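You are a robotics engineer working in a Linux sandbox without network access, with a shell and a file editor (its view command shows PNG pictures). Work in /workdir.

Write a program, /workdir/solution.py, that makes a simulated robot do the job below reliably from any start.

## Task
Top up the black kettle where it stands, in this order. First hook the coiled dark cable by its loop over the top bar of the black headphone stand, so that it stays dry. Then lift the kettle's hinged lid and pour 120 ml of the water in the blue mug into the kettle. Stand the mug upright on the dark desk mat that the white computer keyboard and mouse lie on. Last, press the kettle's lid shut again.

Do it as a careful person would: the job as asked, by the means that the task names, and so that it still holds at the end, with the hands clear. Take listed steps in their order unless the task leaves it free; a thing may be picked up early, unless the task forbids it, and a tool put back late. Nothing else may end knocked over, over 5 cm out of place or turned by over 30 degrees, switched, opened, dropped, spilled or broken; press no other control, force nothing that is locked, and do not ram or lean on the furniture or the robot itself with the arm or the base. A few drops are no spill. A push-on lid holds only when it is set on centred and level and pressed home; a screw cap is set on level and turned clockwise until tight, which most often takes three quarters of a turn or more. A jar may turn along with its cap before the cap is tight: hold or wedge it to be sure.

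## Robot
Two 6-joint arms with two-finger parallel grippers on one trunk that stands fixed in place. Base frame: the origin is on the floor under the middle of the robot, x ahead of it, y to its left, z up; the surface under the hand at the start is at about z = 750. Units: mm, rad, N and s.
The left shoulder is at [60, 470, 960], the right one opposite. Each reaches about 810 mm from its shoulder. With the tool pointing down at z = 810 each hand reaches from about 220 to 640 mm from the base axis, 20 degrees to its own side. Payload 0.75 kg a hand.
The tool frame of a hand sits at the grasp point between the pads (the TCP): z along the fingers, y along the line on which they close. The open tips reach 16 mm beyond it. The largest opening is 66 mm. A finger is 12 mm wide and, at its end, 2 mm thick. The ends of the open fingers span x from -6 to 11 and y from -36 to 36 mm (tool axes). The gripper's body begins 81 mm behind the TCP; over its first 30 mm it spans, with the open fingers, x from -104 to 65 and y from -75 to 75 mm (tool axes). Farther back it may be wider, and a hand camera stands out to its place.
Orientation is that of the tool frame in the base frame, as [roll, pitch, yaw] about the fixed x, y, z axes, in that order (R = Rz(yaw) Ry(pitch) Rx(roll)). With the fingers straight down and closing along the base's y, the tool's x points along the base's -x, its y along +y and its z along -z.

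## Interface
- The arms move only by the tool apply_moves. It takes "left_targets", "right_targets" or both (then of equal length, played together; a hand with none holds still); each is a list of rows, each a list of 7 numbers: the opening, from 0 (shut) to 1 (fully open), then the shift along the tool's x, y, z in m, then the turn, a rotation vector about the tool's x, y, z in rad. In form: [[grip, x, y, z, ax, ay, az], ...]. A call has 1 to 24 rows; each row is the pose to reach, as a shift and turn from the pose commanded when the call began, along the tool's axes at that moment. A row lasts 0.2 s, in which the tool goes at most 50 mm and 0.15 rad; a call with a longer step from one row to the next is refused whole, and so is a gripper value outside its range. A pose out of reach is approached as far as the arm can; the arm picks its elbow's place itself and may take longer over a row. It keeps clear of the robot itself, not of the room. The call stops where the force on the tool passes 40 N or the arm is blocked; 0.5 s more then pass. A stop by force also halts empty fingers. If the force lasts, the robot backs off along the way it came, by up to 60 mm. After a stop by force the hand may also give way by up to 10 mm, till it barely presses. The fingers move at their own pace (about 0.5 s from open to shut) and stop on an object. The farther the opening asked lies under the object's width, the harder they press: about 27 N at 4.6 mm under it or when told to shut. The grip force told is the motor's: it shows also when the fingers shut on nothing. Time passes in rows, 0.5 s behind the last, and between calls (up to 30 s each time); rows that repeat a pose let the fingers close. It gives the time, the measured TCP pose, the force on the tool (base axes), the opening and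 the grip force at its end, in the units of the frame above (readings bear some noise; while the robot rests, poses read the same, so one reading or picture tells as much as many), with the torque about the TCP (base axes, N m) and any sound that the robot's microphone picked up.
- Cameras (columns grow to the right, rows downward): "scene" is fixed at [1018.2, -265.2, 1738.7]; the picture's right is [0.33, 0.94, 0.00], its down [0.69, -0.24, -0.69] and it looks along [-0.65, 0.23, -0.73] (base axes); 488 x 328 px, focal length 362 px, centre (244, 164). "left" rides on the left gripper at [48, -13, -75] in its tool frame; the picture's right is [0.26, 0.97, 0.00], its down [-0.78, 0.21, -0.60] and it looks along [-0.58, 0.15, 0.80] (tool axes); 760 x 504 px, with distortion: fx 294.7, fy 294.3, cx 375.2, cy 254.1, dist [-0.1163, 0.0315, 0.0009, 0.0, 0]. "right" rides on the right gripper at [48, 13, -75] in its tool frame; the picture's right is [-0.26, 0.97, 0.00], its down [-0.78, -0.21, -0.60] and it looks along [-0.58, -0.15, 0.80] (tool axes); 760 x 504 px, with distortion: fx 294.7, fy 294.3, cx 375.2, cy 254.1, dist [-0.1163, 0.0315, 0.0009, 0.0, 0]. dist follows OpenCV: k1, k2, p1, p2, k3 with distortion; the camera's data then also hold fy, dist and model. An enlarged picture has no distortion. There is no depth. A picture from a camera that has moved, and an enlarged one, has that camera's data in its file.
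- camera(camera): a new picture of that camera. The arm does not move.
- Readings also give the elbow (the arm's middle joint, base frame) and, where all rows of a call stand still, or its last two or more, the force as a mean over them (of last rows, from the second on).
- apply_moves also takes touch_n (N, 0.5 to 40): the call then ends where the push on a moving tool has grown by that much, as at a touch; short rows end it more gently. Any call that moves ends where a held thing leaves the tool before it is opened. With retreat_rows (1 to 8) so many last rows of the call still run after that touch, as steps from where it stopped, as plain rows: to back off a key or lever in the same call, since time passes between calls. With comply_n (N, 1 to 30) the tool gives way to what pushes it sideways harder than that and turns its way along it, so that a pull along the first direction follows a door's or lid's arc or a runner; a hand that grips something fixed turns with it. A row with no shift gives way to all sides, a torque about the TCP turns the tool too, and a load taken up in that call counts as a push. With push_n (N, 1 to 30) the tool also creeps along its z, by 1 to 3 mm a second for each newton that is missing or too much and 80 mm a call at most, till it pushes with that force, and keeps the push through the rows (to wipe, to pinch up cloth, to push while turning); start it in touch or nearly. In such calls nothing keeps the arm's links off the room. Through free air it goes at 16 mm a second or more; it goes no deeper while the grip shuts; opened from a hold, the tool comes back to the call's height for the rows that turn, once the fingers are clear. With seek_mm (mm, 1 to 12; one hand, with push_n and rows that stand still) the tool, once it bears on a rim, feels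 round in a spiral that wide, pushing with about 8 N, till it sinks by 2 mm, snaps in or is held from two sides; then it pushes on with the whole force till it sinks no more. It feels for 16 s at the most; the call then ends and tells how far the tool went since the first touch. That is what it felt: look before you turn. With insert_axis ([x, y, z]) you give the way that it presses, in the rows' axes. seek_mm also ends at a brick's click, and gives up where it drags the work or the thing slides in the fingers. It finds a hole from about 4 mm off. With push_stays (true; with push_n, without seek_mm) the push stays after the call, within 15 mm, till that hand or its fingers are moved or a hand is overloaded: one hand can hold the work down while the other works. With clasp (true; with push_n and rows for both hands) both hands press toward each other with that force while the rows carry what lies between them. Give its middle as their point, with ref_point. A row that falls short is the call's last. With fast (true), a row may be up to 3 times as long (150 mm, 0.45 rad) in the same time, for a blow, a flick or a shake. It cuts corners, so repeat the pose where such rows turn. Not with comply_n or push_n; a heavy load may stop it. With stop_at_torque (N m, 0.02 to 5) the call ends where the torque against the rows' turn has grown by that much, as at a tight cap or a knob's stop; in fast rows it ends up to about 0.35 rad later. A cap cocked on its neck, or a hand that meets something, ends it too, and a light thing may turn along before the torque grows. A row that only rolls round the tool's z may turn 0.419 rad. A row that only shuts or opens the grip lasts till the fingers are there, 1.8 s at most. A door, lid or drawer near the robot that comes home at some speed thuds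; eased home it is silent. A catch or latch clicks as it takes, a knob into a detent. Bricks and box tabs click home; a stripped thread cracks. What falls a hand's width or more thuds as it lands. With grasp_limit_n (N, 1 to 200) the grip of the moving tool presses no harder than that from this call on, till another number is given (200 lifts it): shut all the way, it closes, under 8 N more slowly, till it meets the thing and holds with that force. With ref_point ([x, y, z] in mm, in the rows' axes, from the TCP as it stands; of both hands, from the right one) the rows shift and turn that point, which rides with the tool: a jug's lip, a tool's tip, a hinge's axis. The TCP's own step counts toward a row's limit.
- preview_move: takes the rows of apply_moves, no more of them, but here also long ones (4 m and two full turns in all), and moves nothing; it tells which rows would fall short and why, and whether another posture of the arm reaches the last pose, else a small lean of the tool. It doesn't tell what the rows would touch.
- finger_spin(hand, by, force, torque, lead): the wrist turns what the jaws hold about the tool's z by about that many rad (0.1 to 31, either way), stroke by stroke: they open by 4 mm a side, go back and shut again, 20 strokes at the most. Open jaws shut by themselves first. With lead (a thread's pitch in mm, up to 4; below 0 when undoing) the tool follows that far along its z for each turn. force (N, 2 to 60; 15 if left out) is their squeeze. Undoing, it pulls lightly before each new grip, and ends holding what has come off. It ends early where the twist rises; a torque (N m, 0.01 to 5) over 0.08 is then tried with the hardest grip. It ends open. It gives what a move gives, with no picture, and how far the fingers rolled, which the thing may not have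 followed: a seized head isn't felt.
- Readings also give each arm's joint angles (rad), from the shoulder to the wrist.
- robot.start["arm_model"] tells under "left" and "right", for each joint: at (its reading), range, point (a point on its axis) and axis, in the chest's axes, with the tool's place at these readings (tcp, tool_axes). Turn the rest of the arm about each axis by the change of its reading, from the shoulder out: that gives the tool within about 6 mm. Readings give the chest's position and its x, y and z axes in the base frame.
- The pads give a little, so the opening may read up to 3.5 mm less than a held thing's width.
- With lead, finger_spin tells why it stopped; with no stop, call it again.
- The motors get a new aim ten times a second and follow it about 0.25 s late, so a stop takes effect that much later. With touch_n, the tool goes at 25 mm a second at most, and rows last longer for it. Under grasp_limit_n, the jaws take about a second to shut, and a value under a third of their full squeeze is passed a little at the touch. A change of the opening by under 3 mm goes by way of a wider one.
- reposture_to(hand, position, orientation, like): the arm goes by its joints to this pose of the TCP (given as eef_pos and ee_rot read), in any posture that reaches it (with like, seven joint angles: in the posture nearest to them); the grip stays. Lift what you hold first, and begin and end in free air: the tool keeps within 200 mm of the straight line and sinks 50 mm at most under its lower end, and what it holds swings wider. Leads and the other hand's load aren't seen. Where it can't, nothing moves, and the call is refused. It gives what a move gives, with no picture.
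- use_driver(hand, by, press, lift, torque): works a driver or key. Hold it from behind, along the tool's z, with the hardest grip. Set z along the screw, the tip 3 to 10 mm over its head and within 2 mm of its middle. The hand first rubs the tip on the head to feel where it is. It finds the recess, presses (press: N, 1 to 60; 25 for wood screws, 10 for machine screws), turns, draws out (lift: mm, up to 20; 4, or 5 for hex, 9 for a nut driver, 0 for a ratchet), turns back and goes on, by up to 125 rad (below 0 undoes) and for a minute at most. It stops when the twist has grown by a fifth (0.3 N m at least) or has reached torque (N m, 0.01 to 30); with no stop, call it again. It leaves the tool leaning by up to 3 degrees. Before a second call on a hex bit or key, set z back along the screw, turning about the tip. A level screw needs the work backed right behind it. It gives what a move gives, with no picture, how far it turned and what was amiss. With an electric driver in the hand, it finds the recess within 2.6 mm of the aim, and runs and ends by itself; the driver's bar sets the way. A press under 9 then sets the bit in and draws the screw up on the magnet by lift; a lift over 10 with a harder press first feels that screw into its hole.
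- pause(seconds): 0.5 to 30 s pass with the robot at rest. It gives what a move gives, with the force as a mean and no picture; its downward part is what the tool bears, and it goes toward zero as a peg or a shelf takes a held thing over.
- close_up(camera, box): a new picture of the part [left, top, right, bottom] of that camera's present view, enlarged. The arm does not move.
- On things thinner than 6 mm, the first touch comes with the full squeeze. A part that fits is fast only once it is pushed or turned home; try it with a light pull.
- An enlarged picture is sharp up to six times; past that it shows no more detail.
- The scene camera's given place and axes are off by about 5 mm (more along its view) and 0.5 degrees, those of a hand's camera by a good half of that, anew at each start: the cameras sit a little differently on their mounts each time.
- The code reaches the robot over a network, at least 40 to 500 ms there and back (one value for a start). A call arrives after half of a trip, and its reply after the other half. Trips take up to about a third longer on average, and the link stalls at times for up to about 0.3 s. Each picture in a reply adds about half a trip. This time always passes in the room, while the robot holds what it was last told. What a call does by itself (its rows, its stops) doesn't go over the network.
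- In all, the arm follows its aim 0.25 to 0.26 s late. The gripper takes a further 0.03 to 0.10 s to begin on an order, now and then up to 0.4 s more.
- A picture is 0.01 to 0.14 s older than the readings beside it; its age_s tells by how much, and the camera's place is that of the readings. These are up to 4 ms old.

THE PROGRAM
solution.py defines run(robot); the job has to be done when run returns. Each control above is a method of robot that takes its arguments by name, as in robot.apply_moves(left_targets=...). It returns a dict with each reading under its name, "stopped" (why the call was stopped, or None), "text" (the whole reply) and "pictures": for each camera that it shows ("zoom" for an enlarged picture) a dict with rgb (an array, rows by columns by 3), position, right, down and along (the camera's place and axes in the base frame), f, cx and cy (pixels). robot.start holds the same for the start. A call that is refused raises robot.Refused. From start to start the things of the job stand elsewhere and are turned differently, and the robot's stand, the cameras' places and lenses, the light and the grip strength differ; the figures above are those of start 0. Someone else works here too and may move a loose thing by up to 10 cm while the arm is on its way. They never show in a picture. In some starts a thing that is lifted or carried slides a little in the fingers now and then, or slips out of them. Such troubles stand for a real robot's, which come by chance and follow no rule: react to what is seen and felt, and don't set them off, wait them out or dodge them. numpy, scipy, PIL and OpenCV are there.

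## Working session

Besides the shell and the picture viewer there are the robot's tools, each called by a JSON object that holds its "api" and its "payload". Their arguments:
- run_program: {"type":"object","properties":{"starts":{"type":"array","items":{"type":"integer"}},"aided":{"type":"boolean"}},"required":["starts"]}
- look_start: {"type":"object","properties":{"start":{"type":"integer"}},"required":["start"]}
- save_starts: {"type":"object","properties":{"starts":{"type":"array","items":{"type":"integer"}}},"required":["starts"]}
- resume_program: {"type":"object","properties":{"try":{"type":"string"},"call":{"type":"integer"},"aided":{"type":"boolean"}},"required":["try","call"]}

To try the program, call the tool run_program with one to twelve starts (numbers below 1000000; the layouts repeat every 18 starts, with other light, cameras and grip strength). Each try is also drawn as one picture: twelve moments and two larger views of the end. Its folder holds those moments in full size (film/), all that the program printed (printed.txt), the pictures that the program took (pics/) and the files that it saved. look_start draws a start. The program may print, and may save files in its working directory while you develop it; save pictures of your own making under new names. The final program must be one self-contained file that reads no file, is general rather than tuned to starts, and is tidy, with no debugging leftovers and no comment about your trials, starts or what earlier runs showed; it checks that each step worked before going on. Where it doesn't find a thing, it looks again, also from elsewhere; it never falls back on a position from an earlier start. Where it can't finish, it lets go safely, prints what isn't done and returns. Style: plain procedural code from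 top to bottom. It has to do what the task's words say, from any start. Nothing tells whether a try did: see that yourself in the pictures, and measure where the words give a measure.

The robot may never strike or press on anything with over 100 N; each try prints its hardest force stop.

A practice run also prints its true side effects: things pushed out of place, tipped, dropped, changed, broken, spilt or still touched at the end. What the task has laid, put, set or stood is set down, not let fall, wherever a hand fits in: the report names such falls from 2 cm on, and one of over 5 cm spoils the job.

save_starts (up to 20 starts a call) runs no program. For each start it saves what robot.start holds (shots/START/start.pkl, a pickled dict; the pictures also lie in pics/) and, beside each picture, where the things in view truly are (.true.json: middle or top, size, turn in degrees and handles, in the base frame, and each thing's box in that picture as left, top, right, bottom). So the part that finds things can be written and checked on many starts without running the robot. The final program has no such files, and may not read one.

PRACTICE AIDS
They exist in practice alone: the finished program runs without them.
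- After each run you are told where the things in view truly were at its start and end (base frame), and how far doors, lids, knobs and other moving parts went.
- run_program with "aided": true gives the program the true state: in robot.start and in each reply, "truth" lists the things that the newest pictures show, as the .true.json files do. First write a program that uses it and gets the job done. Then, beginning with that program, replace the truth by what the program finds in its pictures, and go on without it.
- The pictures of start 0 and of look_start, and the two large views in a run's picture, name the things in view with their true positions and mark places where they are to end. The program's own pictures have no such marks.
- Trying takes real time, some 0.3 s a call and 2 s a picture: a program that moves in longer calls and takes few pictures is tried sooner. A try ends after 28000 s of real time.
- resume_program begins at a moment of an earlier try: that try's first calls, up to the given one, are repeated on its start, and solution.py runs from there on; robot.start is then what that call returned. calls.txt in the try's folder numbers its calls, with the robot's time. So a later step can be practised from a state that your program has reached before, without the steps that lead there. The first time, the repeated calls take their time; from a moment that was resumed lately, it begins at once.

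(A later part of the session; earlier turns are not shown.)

{"api": "run_program", "payload": {"starts": [200,201,202,203,204,205,206,207,208,209,210,211]}}

```text
start 200: the program ran to its end; ended at 455 s after 173 calls; force stops 0; side effects: none; picture: runs/043_start200/film.png
truly, at the start (base frame, mm): coiled cable middle [328.0, -362.0, 757.0], turned 87.0 degrees; headphone stand top [476.0, -439.0, 1020.0], turned -171.0 degrees; kettle lid middle [367.0, -39.0, 949.0], turned to -0.0 degrees (shut 0.0, open 82.0); mug middle [363.0, 172.0, 797.0], turned 88.0 degrees; kettle middle [379.0, -64.0, 848.0], turned -64.0 degrees; desk mat middle [716.0, 255.0, 751.0], turned -91.0 degrees; kettle switch middle [303.0, -129.0, 772.0], turned to -0.0 degrees (shut 0.0, open 14.0)
truly, at the end (base frame, mm): coiled cable middle [481.0, -433.0, 979.0], turned -12.0 degrees; headphone stand top [476.0, -439.0, 1020.0], turned -171.0 degrees; kettle lid middle [367.0, -39.0, 949.0], turned to -0.0 degrees (shut 0.0, open 82.0); mug middle [611.0, 367.0, 800.0], turned 171.0 degrees; kettle middle [379.0, -65.0, 848.0], turned -64.0 degrees; desk mat middle [716.0, 255.0, 751.0], turned -91.0 degrees; kettle switch middle [302.0, -128.0, 772.0], turned to 0.0 degrees (shut 0.0, open 14.0)
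truly, parts that move: kettle lid turns from 0 (shut) to 82 (open) degrees: -0 at the start, -0 to 81.9 on the way, -0 at the end; kettle switch turns from 0 (shut) to 14 (open) degrees: -0 at the start, -0 to -0 on the way, 0 at the end; arrow down key slides from 0 (shut) to 2 (open) mm: -0 at the start, -0 to -0 on the way, -0 at the end; arrow left key slides from 0 (shut) to 2 (open) mm: -0 at the start, -0 to -0 on the way, -0 at the end; arrow right key slides from 0 (shut) to 2 (open) mm: -0 at the start, -0 to -0 on the way, -0 at the end; right ctrl key slides from 0 (shut) to 2 (open) mm: -0 at the start, -0 to -0 on the way, -0 at the end; number pad zero key slides from 0 (shut) to 2 (open) mm: -0 at the start, -0 to -0 on the way, -0 at the end; menu key slides from 0 (shut) to 2 (open) mm: -0 at the start, -0 to -0 on the way, -0 at the end
poured 119 ml
done

start 201: the program ran to its end; ended at 388 s after 153 calls; force stops 0; side effects: none; picture: runs/043_start201/film.png
truly, at the start (base frame, mm): coiled cable middle [382.0, -229.0, 757.0], turned 4.0 degrees; headphone stand top [468.0, -373.0, 1020.0], turned -177.0 degrees; kettle lid middle [384.0, -22.0, 949.0], turned to -0.0 degrees (shut 0.0, open 82.0); mug middle [439.0, 202.0, 797.0], turned 62.0 degrees; kettle middle [412.0, -23.0, 848.0], turned -2.0 degrees; desk mat middle [716.0, 305.0, 751.0], turned -91.0 degrees; kettle switch middle [433.0, -120.0, 772.0], turned to -0.0 degrees (shut 0.0, open 14.0)
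truly, at the end (base frame, mm): coiled cable middle [471.0, -372.0, 977.0], turned 12.0 degrees; headphone stand top [468.0, -373.0, 1020.0], turned -177.0 degrees; kettle lid middle [386.0, -23.0, 949.0], turned to -0.0 degrees (shut 0.0, open 82.0); mug middle [614.0, 299.0, 800.0], turned 157.0 degrees; kettle middle [414.0, -25.0, 848.0], turned -3.0 degrees; desk mat middle [716.0, 305.0, 751.0], turned -91.0 degrees
truly, parts that move: kettle lid turns from 0 (shut) to 82 (open) degrees: -0 at the start, -0 to 82 on the way, -0 at the end; kettle switch turns from 0 (shut) to 14 (open) degrees: -0 at the start, -0 to -0 on the way, 0 at the end; number pad comma key slides from 0 (shut) to 2 (open) mm: -0 at the start, -0 to -0 on the way, -0 at the end; number pad point key slides from 0 (shut) to 2 (open) mm: -0 at the start, -0 to -0 on the way, -0 at the end; number pad ok key slides from 0 (shut) to 2 (open) mm: -0 at the start, -0 to -0 on the way, -0 at the end; mouse button slides from 0 (shut) to 1 (open) mm: -0 at the start, -0 to -0 on the way, -0 at the end; number pad zero key slides from 0 (shut) to 2 (open) mm: -0 at the start, -0 to -0 on the way, -0 at the end; arrow right key slides from 0 (shut) to 2 (open) mm: -0 at the start, -0 to -0 on the way, -0 at the end
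poured 119 ml
done

start 202: the program ran to its end; ended at 432 s after 161 calls; force stops 0; side effects: none; picture: runs/043_start202/film.png
truly, at the start (base frame, mm): coiled cable middle [263.0, -118.0, 757.0], turned -168.0 degrees; headphone stand top [314.0, -391.0, 1020.0], turned -152.0 degrees; kettle lid middle [421.0, -44.0, 949.0], turned to -0.0 degrees (shut 0.0, open 82.0); mug middle [332.0, 288.0, 797.0], turned -88.0 degrees; kettle middle [420.0, -72.0, 848.0], turned -90.0 degrees; desk mat middle [666.0, 305.0, 751.0], turned -91.0 degrees; kettle switch middle [323.0, -96.0, 772.0], turned to -0.0 degrees (shut 0.0, open 14.0); headphone stand middle [318.0, -399.0, 890.0], turned -152.0 degrees
truly, at the end (base frame, mm): coiled cable middle [313.0, -388.0, 976.0], turned -153.0 degrees; headphone stand top [316.0, -389.0, 1020.0], turned -154.0 degrees; kettle lid middle [420.0, -44.0, 949.0], turned to -0.0 degrees (shut 0.0, open 82.0); mug middle [579.0, 311.0, 800.0], turned 87.0 degrees; kettle middle [420.0, -72.0, 848.0], turned -90.0 degrees; desk mat middle [666.0, 305.0, 751.0], turned -91.0 degrees; headphone stand middle [320.0, -396.0, 890.0], turned -154.0 degrees
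truly, parts that move: kettle lid turns from 0 (shut) to 82 (open) degrees: -0 at the start, -0 to 81.8 on the way, -0 at the end; kettle switch turns from 0 (shut) to 14 (open) degrees: -0 at the start, -0 to -0 on the way, 0 at the end; right alt key slides from 0 (shut) to 2 (open) mm: -0 at the start, -0 to -0 on the way, -0 at the end; menu key slides from 0 (shut) to 2 (open) mm: -0 at the start, -0 to -0 on the way, -0 at the end; space key slides from 0 (shut) to 2 (open) mm: -0 at the start, -0 to -0 on the way, -0 at the end; alt key slides from 0 (shut) to 2 (open) mm: -0 at the start, -0 to -0 on the way, -0 at the end; number pad comma key slides from 0 (shut) to 2 (open) mm: -0 at the start, -0 to -0 on the way, -0 at the end; number pad point key slides from 0 (shut) to 2 (open) mm: -0 at the start, -0 to -0 on the way, -0 at the end
poured 122 ml
done

start 203: the program ran to its end; ended at 444 s after 156 calls; force stops 0; side effects: none; picture: runs/043_start203/film.png
truly, at the start (base frame, mm): coiled cable middle [287.0, -229.0, 757.0], turned -72.0 degrees; headphone stand top [452.0, -302.0, 1020.0], turned 178.0 degrees; kettle lid middle [412.0, 6.0, 949.0], turned to -0.0 degrees (shut 0.0, open 82.0); mug middle [374.0, 180.0, 797.0], turned -38.0 degrees; kettle middle [384.0, 8.0, 848.0], turned 177.0 degrees; desk mat middle [716.0, 355.0, 751.0], turned -91.0 degrees; kettle switch middle [364.0, 105.0, 772.0], turned to -0.0 degrees (shut 0.0, open 14.0); headphone stand middle [452.0, -311.0, 890.0], turned 178.0 degrees
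truly, at the end (base frame, mm): coiled cable middle [457.0, -296.0, 977.0], turned 8.0 degrees; headphone stand top [453.0, -301.0, 1020.0], turned 176.0 degrees; kettle lid middle [412.0, 6.0, 949.0], turned to -0.0 degrees (shut 0.0, open 82.0); mug middle [636.0, 302.0, 800.0], turned 63.0 degrees; kettle middle [384.0, 8.0, 848.0], turned 178.0 degrees; desk mat middle [716.0, 355.0, 751.0], turned -91.0 degrees
truly, parts that move: kettle lid turns from 0 (shut) to 82 (open) degrees: -0 at the start, -0 to 82 on the way, -0 at the end; kettle switch turns from 0 (shut) to 14 (open) degrees: -0 at the start, -0 to -0 on the way, 0 at the end; number pad comma key slides from 0 (shut) to 2 (open) mm: -0 at the start, -0 to -0 on the way, -0 at the end; number pad point key slides from 0 (shut) to 2 (open) mm: -0 at the start, -0 to -0 on the way, -0 at the end; mouse wheel turns from 0 (shut) to 360 (open) degrees: 0 at the start, 0 to 0 on the way, 0 at the end; number pad ok key slides from 0 (shut) to 2 (open) mm: -0 at the start, -0 to -0 on the way, -0 at the end; mouse button slides from 0 (shut) to 1 (open) mm: -0 at the start, -0 to -0 on the way, -0 at the end; number pad zero key slides from 0 (shut) to 2 (open) mm: -0 at the start, -0 to -0 on the way, -0 at the end
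poured 121 ml
done

start 204: the program ran to its end; ended at 411 s after 164 calls; force stops 0; side effects: none; picture: runs/043_start204/film.png
truly, at the start (base frame, mm): coiled cable middle [291.0, -177.0, 757.0], turned -141.0 degrees; headphone stand top [423.0, -202.0, 1021.0], turned -90.0 degrees; kettle lid middle [372.0, 9.0, 949.0], turned to -0.0 degrees (shut 0.0, open 82.0); mug middle [343.0, 403.0, 797.0], turned 94.0 degrees; kettle middle [344.0, 4.0, 848.0], turned -169.0 degrees; desk mat middle [666.0, 405.0, 751.0], turned -91.0 degrees; kettle switch middle [302.0, 94.0, 772.0], turned to -0.0 degrees (shut 0.0, open 14.0); headphone stand middle [435.0, -201.0, 891.0], turned -90.0 degrees
truly, at the end (base frame, mm): coiled cable middle [420.0, -199.0, 977.0], turned 66.0 degrees; headphone stand top [423.0, -202.0, 1021.0], turned -90.0 degrees; kettle lid middle [373.0, 8.0, 949.0], turned to -0.0 degrees (shut 0.0, open 82.0); mug middle [565.0, 316.0, 800.0], turned 148.0 degrees; kettle middle [345.0, 3.0, 848.0], turned -169.0 degrees; desk mat middle [666.0, 405.0, 751.0], turned -91.0 degrees
truly, parts that move: kettle lid turns from 0 (shut) to 82 (open) degrees: -0 at the start, -0 to 81.9 on the way, -0 at the end; kettle switch turns from 0 (shut) to 14 (open) degrees: -0 at the start, -0 to -0 on the way, 0 at the end; arrow left key slides from 0 (shut) to 2 (open) mm: -0 at the start, -0 to -0 on the way, -0 at the end; arrow down key slides from 0 (shut) to 2 (open) mm: -0 at the start, -0 to -0 on the way, -0 at the end; right ctrl key slides from 0 (shut) to 2 (open) mm: -0 at the start, -0 to -0 on the way, -0 at the end; arrow right key slides from 0 (shut) to 2 (open) mm: -0 at the start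, -0 to -0 on the way, -0 at the end; menu key slides from 0 (shut) to 2 (open) mm: -0 at the start, -0 to -0 on the way, -0 at the end; number pad zero key slides from 0 (shut) to 2 (open) mm: -0 at the start, -0 to -0 on the way, -0 at the end
poured 122 ml
done

start 205: the program ran to its end; ended at 396 s after 152 calls; force stops 0; side effects: none; picture: runs/043_start205/film.png
truly, at the start (base frame, mm): coiled cable middle [337.0, -213.0, 757.0], turned -50.0 degrees; headphone stand top [473.0, -252.0, 1021.0], turned -90.0 degrees; kettle lid middle [440.0, 0.0, 949.0], turned to -0.0 degrees (shut 0.0, open 82.0); mug middle [332.0, 223.0, 797.0], turned 0.0 degrees; kettle middle [412.0, 3.0, 848.0], turned 174.0 degrees; desk mat middle [716.0, 355.0, 751.0], turned -91.0 degrees; kettle switch middle [399.0, 102.0, 772.0], turned to -0.0 degrees (shut 0.0, open 14.0); headphone stand middle [485.0, -251.0, 891.0], turned -90.0 degrees
truly, at the end (base frame, mm): coiled cable middle [463.0, -254.0, 978.0], turned -115.0 degrees; headphone stand top [473.0, -252.0, 1021.0], turned -90.0 degrees; kettle lid middle [440.0, 1.0, 949.0], turned to -0.0 degrees (shut 0.0, open 82.0); mug middle [622.0, 325.0, 800.0], turned 106.0 degrees; kettle middle [412.0, 4.0, 848.0], turned 174.0 degrees; desk mat middle [716.0, 355.0, 751.0], turned -91.0 degrees
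truly, parts that move: kettle lid turns from 0 (shut) to 82 (open) degrees: -0 at the start, -0 to 82 on the way, -0 at the end; kettle switch turns from 0 (shut) to 14 (open) degrees: -0 at the start, -0 to -0 on the way, 0 at the end; number pad comma key slides from 0 (shut) to 2 (open) mm: -0 at the start, -0 to -0 on the way, -0 at the end; number pad point key slides from 0 (shut) to 2 (open) mm: -0 at the start, -0 to -0 on the way, -0 at the end; number pad ok key slides from 0 (shut) to 2 (open) mm: -0 at the start, -0 to -0 on the way, -0 at the end; mouse button slides from 0 (shut) to 1 (open) mm: -0 at the start, -0 to -0 on the way, -0 at the end; number pad three key slides from 0 (shut) to 2 (open) mm: -0 at the start, -0 to -0 on the way, -0 at the end; number pad zero key slides from 0 (shut) to 2 (open) mm: -0 at the start, -0 to -0 on the way, -0 at the end
poured 121 ml
done

start 206: the program ran to its end; ended at 386 s after 155 calls; force stops 0; side effects: none; picture: runs/043_start206/film.png
truly, at the start (base frame, mm): coiled cable middle [294.0, -203.0, 757.0], turned 74.0 degrees; headphone stand top [373.0, -392.0, 1020.0], turned 34.0 degrees; kettle lid middle [471.0, -44.0, 949.0], turned to -0.0 degrees (shut 0.0, open 82.0); mug middle [426.0, 149.0, 797.0], turned -131.0 degrees; kettle middle [470.0, -72.0, 848.0], turned -90.0 degrees; desk mat middle [716.0, 305.0, 751.0], turned -91.0 degrees; headphone stand middle [368.0, -385.0, 890.0], turned 34.0 degrees; kettle switch middle [373.0, -96.0, 772.0], turned to -0.0 degrees (shut 0.0, open 14.0)
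truly, at the end (base frame, mm): coiled cable middle [376.0, -410.0, 981.0], turned -117.0 degrees; headphone stand top [373.0, -392.0, 1020.0], turned 34.0 degrees; kettle lid middle [470.0, -43.0, 949.0], turned to -0.0 degrees (shut 0.0, open 82.0); mug middle [607.0, 296.0, 800.0], turned -171.0 degrees; kettle middle [470.0, -71.0, 848.0], turned -89.0 degrees; desk mat middle [716.0, 305.0, 751.0], turned -91.0 degrees; headphone stand middle [368.0, -385.0, 890.0], turned 34.0 degrees
truly, parts that move: kettle lid turns from 0 (shut) to 82 (open) degrees: -0 at the start, -0 to 82 on the way, -0 at the end; kettle switch turns from 0 (shut) to 14 (open) degrees: -0 at the start, -0 to -0 on the way, 0 at the end; number pad comma key slides from 0 (shut) to 2 (open) mm: -0 at the start, -0 to -0 on the way, -0 at the end; mouse wheel turns from 0 (shut) to 360 (open) degrees: 0 at the start, 0 to 0 on the way, 0 at the end; number pad point key slides from 0 (shut) to 2 (open) mm: -0 at the start, -0 to -0 on the way, -0 at the end; mouse button slides from 0 (shut) to 1 (open) mm: -0 at the start, -0 to -0 on the way, -0 at the end; number pad ok key slides from 0 (shut) to 2 (open) mm: -0 at the start, -0 to -0 on the way, -0 at the end; number pad zero key slides from 0 (shut) to 2 (open) mm: -0 at the start, -0 to -0 on the way, -0 at the end
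poured 124 ml
done

start 207: the program ran to its end; ended at 406 s after 156 calls; force stops 0; side effects: none; picture: runs/043_start207/film.png
truly, at the start (base frame, mm): coiled cable middle [246.0, -202.0, 757.0], turned 165.0 degrees; headphone stand top [393.0, -263.0, 1020.0], turned -89.0 degrees; kettle lid middle [371.0, 38.0, 949.0], turned to -0.0 degrees (shut 0.0, open 82.0); mug middle [353.0, 355.0, 797.0], turned 29.0 degrees; kettle middle [376.0, 10.0, 848.0], turned -79.0 degrees; desk mat middle [666.0, 355.0, 751.0], turned -91.0 degrees; kettle switch middle [286.0, -32.0, 772.0], turned to -0.0 degrees (shut 0.0, open 14.0); headphone stand middle [402.0, -263.0, 890.0], turned -89.0 degrees
truly, at the end (base frame, mm): coiled cable middle [380.0, -264.0, 976.0], turned -129.0 degrees; headphone stand top [393.0, -263.0, 1020.0], turned -89.0 degrees; kettle lid middle [372.0, 38.0, 949.0], turned to -0.0 degrees (shut 0.0, open 82.0); mug middle [572.0, 268.0, 800.0], turned 105.0 degrees; kettle middle [376.0, 10.0, 848.0], turned -79.0 degrees; desk mat middle [666.0, 355.0, 751.0], turned -91.0 degrees; headphone stand middle [402.0, -263.0, 890.0], turned -89.0 degrees
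truly, parts that move: kettle lid turns from 0 (shut) to 82 (open) degrees: -0 at the start, -0 to 82 on the way, -0 at the end; kettle switch turns from 0 (shut) to 14 (open) degrees: -0 at the start, -0 to -0 on the way, 0 at the end; menu key slides from 0 (shut) to 2 (open) mm: -0 at the start, -0 to -0 on the way, -0 at the end; right ctrl key slides from 0 (shut) to 2 (open) mm: -0 at the start, -0 to -0 on the way, -0 at the end; right alt key slides from 0 (shut) to 2 (open) mm: -0 at the start, -0 to -0 on the way, -0 at the end; arrow left key slides from 0 (shut) to 2 (open) mm: -0 at the start, -0 to -0 on the way, -0 at the end; arrow down key slides from 0 (shut) to 2 (open) mm: -0 at the start, -0 to -0 on the way, -0 at the end; space key slides from 0 (shut) to 2 (open) mm: -0 at the start, -0 to -0 on the way, -0 at the end
poured 122 ml
done

start 208: the program ran to its end; ended at 547 s after 211 calls; force stops 0; side effects: none; picture: runs/043_start208/film.png
truly, at the start (base frame, mm): coiled cable middle [248.0, -232.0, 757.0], turned -54.0 degrees; headphone stand top [423.0, -302.0, 1021.0], turned -90.0 degrees; kettle lid middle [349.0, -30.0, 949.0], turned to -0.0 degrees (shut 0.0, open 82.0); mug middle [302.0, 188.0, 797.0], turned 143.0 degrees; kettle middle [323.0, -20.0, 848.0], turned 159.0 degrees; desk mat middle [666.0, 305.0, 751.0], turned -91.0 degrees; headphone stand middle [435.0, -301.0, 891.0], turned -90.0 degrees; kettle switch middle [335.0, 79.0, 772.0], turned to -0.0 degrees (shut 0.0, open 14.0)
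truly, at the end (base frame, mm): coiled cable middle [420.0, -293.0, 984.0], turned 90.0 degrees; headphone stand top [423.0, -302.0, 1021.0], turned -90.0 degrees; kettle lid middle [348.0, -30.0, 949.0], turned to -0.0 degrees (shut 0.0, open 82.0); mug middle [560.0, 215.0, 800.0], turned 163.0 degrees; kettle middle [322.0, -20.0, 848.0], turned 159.0 degrees; desk mat middle [666.0, 305.0, 751.0], turned -91.0 degrees; headphone stand middle [435.0, -301.0, 891.0], turned -90.0 degrees
truly, parts that move: kettle lid turns from 0 (shut) to 82 (open) degrees: -0 at the start, -0 to 81.9 on the way, -0 at the end; kettle switch turns from 0 (shut) to 14 (open) degrees: -0 at the start, -0 to -0 on the way, 0 at the end; right alt key slides from 0 (shut) to 2 (open) mm: -0 at the start, -0 to -0 on the way, -0 at the end; menu key slides from 0 (shut) to 2 (open) mm: -0 at the start, -0 to -0 on the way, -0 at the end; space key slides from 0 (shut) to 2 (open) mm: -0 at the start, -0 to -0 on the way, -0 at the end; right ctrl key slides from 0 (shut) to 2 (open) mm: -0 at the start, -0 to -0 on the way, -0 at the end; number pad comma key slides from 0 (shut) to 2 (open) mm: -0 at the start, -0 to -0 on the way, -0 at the end; number pad point key slides from 0 (shut) to 2 (open) mm: -0 at the start, -0 to -0 on the way, -0 at the end
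poured 116 ml
done

start 209: the program ran to its end; ended at 523 s after 176 calls; force stops 0; side effects: none; picture: runs/043_start209/film.png
truly, at the start (base frame, mm): coiled cable middle [248.0, -399.0, 757.0], turned 78.0 degrees; headphone stand top [409.0, -454.0, 1020.0], turned 160.0 degrees; kettle lid middle [338.0, -107.0, 949.0], turned to -0.0 degrees (shut 0.0, open 82.0); mug middle [290.0, 103.0, 797.0], turned 55.0 degrees; kettle middle [322.0, -131.0, 848.0], turned -122.0 degrees; desk mat middle [666.0, 255.0, 751.0], turned -91.0 degrees; headphone stand middle [406.0, -462.0, 890.0], turned 160.0 degrees; kettle switch middle [228.0, -99.0, 772.0], turned to -0.0 degrees (shut 0.0, open 14.0)
truly, at the end (base frame, mm): coiled cable middle [415.0, -443.0, 977.0], turned -40.0 degrees; headphone stand top [409.0, -454.0, 1020.0], turned 160.0 degrees; kettle lid middle [338.0, -107.0, 949.0], turned to -0.0 degrees (shut 0.0, open 82.0); mug middle [592.0, 262.0, 800.0], turned -49.0 degrees; kettle middle [322.0, -131.0, 848.0], turned -122.0 degrees; desk mat middle [666.0, 255.0, 751.0], turned -91.0 degrees; kettle switch middle [228.0, -99.0, 772.0], turned to 0.0 degrees (shut 0.0, open 14.0)
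truly, parts that move: kettle lid turns from 0 (shut) to 82 (open) degrees: -0 at the start, -0 to 82 on the way, -0 at the end; kettle switch turns from 0 (shut) to 14 (open) degrees: -0 at the start, -0 to -0 on the way, 0 at the end; space key slides from 0 (shut) to 2 (open) mm: -0 at the start, -0 to -0 on the way, -0 at the end; right alt key slides from 0 (shut) to 2 (open) mm: -0 at the start, -0 to -0 on the way, -0 at the end; alt key slides from 0 (shut) to 2 (open) mm: -0 at the start, -0 to -0 on the way, -0 at the end; number pad zero key slides from 0 (shut) to 2 (open) mm: -0 at the start, -0 to -0 on the way, -0 at the end; number pad point key slides from 0 (shut) to 2 (open) mm: -0 at the start, -0 to -0 on the way, -0 at the end; arrow right key slides from 0 (shut) to 2 (open) mm: -0 at the start, -0 to -0 on the way, -0 at the end
poured 122 ml
done

start 210: the program ran to its end; ended at 443 s after 158 calls; force stops 0; side effects: none; picture: runs/043_start210/film.png
truly, at the start (base frame, mm): coiled cable middle [255.0, -280.0, 757.0], turned -4.0 degrees; headphone stand top [415.0, -457.0, 1020.0], turned 156.0 degrees; kettle lid middle [309.0, -57.0, 949.0], turned to -0.0 degrees (shut 0.0, open 82.0); mug middle [406.0, 187.0, 797.0], turned -160.0 degrees; kettle middle [329.0, -38.0, 848.0], turned 45.0 degrees; desk mat middle [666.0, 255.0, 751.0], turned -91.0 degrees; headphone stand middle [411.0, -465.0, 890.0], turned 156.0 degrees; kettle switch middle [415.0, -88.0, 772.0], turned to -0.0 degrees (shut 0.0, open 14.0)
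truly, at the end (base frame, mm): coiled cable middle [414.0, -451.0, 977.0], turned 165.0 degrees; headphone stand top [415.0, -457.0, 1020.0], turned 156.0 degrees; kettle lid middle [310.0, -53.0, 949.0], turned to -0.0 degrees (shut 0.0, open 82.0); mug middle [560.0, 207.0, 800.0], turned -163.0 degrees; kettle middle [329.0, -33.0, 848.0], turned 48.0 degrees; desk mat middle [666.0, 255.0, 751.0], turned -91.0 degrees
truly, parts that move: kettle lid turns from 0 (shut) to 82 (open) degrees: -0 at the start, -0 to 81.9 on the way, -0 at the end; kettle switch turns from 0 (shut) to 14 (open) degrees: -0 at the start, -0 to -0 on the way, 0 at the end; space key slides from 0 (shut) to 2 (open) mm: -0 at the start, -0 to -0 on the way, -0 at the end; number pad zero key slides from 0 (shut) to 2 (open) mm: -0 at the start, -0 to -0 on the way, -0 at the end; arrow right key slides from 0 (shut) to 2 (open) mm: -0 at the start, -0 to -0 on the way, -0 at the end; arrow down key slides from 0 (shut) to 2 (open) mm: -0 at the start, -0 to -0 on the way, -0 at the end; arrow left key slides from 0 (shut) to 2 (open) mm: -0 at the start, -0 to -0 on the way, -0 at the end; right ctrl key slides from 0 (shut) to 2 (open) mm: -0 at the start, -0 to -0 on the way, -0 at the end
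poured 120 ml
done

start 211: the program did not end by itself; ended at 106 s after 41 calls; force stops 0; side effects: none; picture: runs/043_start211/film.png
truly, at the start (base frame, mm): coiled cable middle [304.0, -213.0, 757.0], turned 97.0 degrees; headphone stand top [462.0, -352.0, 1020.0], turned -90.0 degrees; kettle lid middle [355.0, 8.0, 949.0], turned to -0.0 degrees (shut 0.0, open 82.0); mug middle [308.0, 275.0, 797.0], turned 9.0 degrees; kettle middle [382.0, -2.0, 848.0], turned -20.0 degrees; desk mat middle [716.0, 355.0, 751.0], turned -91.0 degrees; kettle switch middle [372.0, -101.0, 772.0], turned to -0.0 degrees (shut 0.0, open 14.0)
truly, at the end (base frame, mm): coiled cable middle [304.0, -213.0, 757.0], turned 97.0 degrees; headphone stand top [462.0, -352.0, 1020.0], turned -90.0 degrees; kettle lid middle [355.0, 8.0, 949.0], turned to -0.0 degrees (shut 0.0, open 82.0); mug middle [308.0, 275.0, 797.0], turned 9.0 degrees; kettle middle [382.0, -2.0, 848.0], turned -20.0 degrees; desk mat middle [716.0, 355.0, 751.0], turned -91.0 degrees
truly, parts that move: kettle lid turns from 0 (shut) to 82 (open) degrees: -0 at the start, -0 to -0 on the way, -0 at the end; kettle switch turns from 0 (shut) to 14 (open) degrees: -0 at the start, -0 to -0 on the way, -0 at the end
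```

```bash
cd /workdir/runs/043_start211; ls -la . | head -20; cat printed.txt; tail -5 calls.txt; ls pics | tail -5; free -m; df -h /workdir /tmp | cat; du -sh /workdir/runs; dmesg 2>/dev/null | tail -5; cat /sys/fs/cgroup/memory.events /sys/fs/cgroup/memory.max /sys/fs/cgroup/memory.peak 2>/dev/null
```

```text
total 1312
drwxr-xr-x   4 agent agent    4096 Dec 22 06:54 .
drwxr-xr-x 156 agent agent    4096 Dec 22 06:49 ..
-rw-r--r--   1 agent agent     809 Jan  1  1970 calls.txt
drwxr-xr-x   2 agent agent    4096 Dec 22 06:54 film
-rw-r--r--   1 agent agent 1217522 Jan  1  1970 film.png
drwxr-xr-x   2 agent agent    4096 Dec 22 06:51 pics
-rw-r--r--   1 agent agent       0 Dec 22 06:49 printed.txt
-rw-r--r--   1 agent agent   99850 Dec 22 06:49 solution.py
37 95.5 s apply_moves
38 95.9 s camera
39 101.5 s apply_moves
40 101.8 s camera
41 106.2 s apply_moves
047_right.png
051_right.json
051_right.png
055_right.json
055_right.png
               total        used        free      shared  buff/cache   available
Mem:            3987         349        3563          13         294        3637
Swap:              0           0           0
Filesystem      Size  Used Avail Use% Mounted on
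/dev/vda        252G   32G   50G  40% /
/dev/vda        252G   32G   50G  40% /
30G	/workdir/runs
```

```bash
cd /workdir/runs; ls -la --time-style=full-iso -d 043_*/calls.txt 043_*/solution.py; ps aux --sort=-rss | head -10 | cut -c1-200
```

```text
-rw-r--r-- 1 agent agent  3717 1970-01-01 00:00:00.000000000 +0000 043_start200/calls.txt
-rw-r--r-- 1 agent agent 99850 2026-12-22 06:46:29.523566906 +0000 043_start200/solution.py
-rw-r--r-- 1 agent agent  3258 1970-01-01 00:00:00.000000000 +0000 043_start201/calls.txt
-rw-r--r-- 1 agent agent 99850 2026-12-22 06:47:26.826712278 +0000 043_start201/solution.py
-rw-r--r-- 1 agent agent  3450 1970-01-01 00:00:00.000000000 +0000 043_start202/calls.txt
-rw-r--r-- 1 agent agent 99850 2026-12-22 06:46:29.437898538 +0000 043_start202/solution.py
-rw-r--r-- 1 agent agent  3327 1970-01-01 00:00:00.000000000 +0000 043_start203/calls.txt
-rw-r--r-- 1 agent agent 99850 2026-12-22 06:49:20.885726895 +0000 043_start203/solution.py
-rw-r--r-- 1 agent agent  3505 1970-01-01 00:00:00.000000000 +0000 043_start204/calls.txt
-rw-r--r-- 1 agent agent 99850 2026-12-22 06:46:27.779398737 +0000 043_start204/solution.py
-rw-r--r-- 1 agent agent  3229 1970-01-01 00:00:00.000000000 +0000 043_start205/calls.txt
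-rw-r--r-- 1 agent agent 99850 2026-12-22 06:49:18.469799567 +0000 043_start205/solution.py
-rw-r--r-- 1 agent agent  3295 1970-01-01 00:00:00.000000000 +0000 043_start206/calls.txt
-rw-r--r-- 1 agent agent 99850 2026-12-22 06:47:22.657685639 +0000 043_start206/solution.py
-rw-r--r-- 1 agent agent  3333 1970-01-01 00:00:00.000000000 +0000 043_start207/calls.txt
-rw-r--r-- 1 agent agent 99850 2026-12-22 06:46:29.309210087 +0000 043_start207/solution.py
-rw-r--r-- 1 agent agent  4548 1970-01-01 00:00:00.000000000 +0000 043_start208/calls.txt
-rw-r--r-- 1 agent agent 99850 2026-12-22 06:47:26.676936939 +0000 043_start208/solution.py
-rw-r--r-- 1 agent agent  3789 1970-01-01 00:00:00.000000000 +0000 043_start209/calls.txt
-rw-r--r-- 1 agent agent 99850 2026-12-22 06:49:16.496846091 +0000 043_start209/solution.py
-rw-r--r-- 1 agent agent  3378 1970-01-01 00:00:00.000000000 +0000 043_start210/calls.txt
-rw-r--r-- 1 agent agent 99850 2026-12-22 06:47:29.632112011 +0000 043_start210/solution.py
-rw-r--r-- 1 agent agent   809 1970-01-01 00:00:00.000000000 +0000 043_start211/calls.txt
-rw-r--r-- 1 agent agent 99850 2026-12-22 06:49:21.005655235 +0000 043_start211/solution.py
USER       PID %CPU %MEM    VSZ   RSS TTY      STAT START   TIME COMMAND
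root         1  0.4  0.3  69760 14992 ?        S<Ll Dec21   3:44 /process_api --firecracker-init --addr 0.0.0.0:2024 --max-ws-buffer-size 32768 --block-local-connections --log-vsock-port 5002 --contro
agent    19689  0.0  0.1   7112  4212 ?        R    07:05   0:00 ps aux --sort=-rss
agent      445  0.0  0.0   6004  3524 ?        Ss   Dec21   0:01 bash /dev/fd/3
agent    19691  0.0  0.0   7696  3376 ?        S    07:05   0:00 cut -c1-200
agent    19685  0.0  0.0   6004  3260 ?        S    07:05   0:00 bash /dev/fd/3
agent    19690  0.0  0.0   7696  3196 ?        S    07:05   0:00 head -10
agent    19686  0.0  0.0   5744  2836 ?        S    07:05   0:00 bash /dev/fd/3
root       444  0.0  0.0   5580  1092 ?        Sl   Dec21   0:05 line_io_tools/binary_backend --uid 1000 --gid 1000 --startup-timeout 60 --env {"AWS_CA_BUNDLE": "/etc/ssl/certs/ca-certificates.crt", "
```

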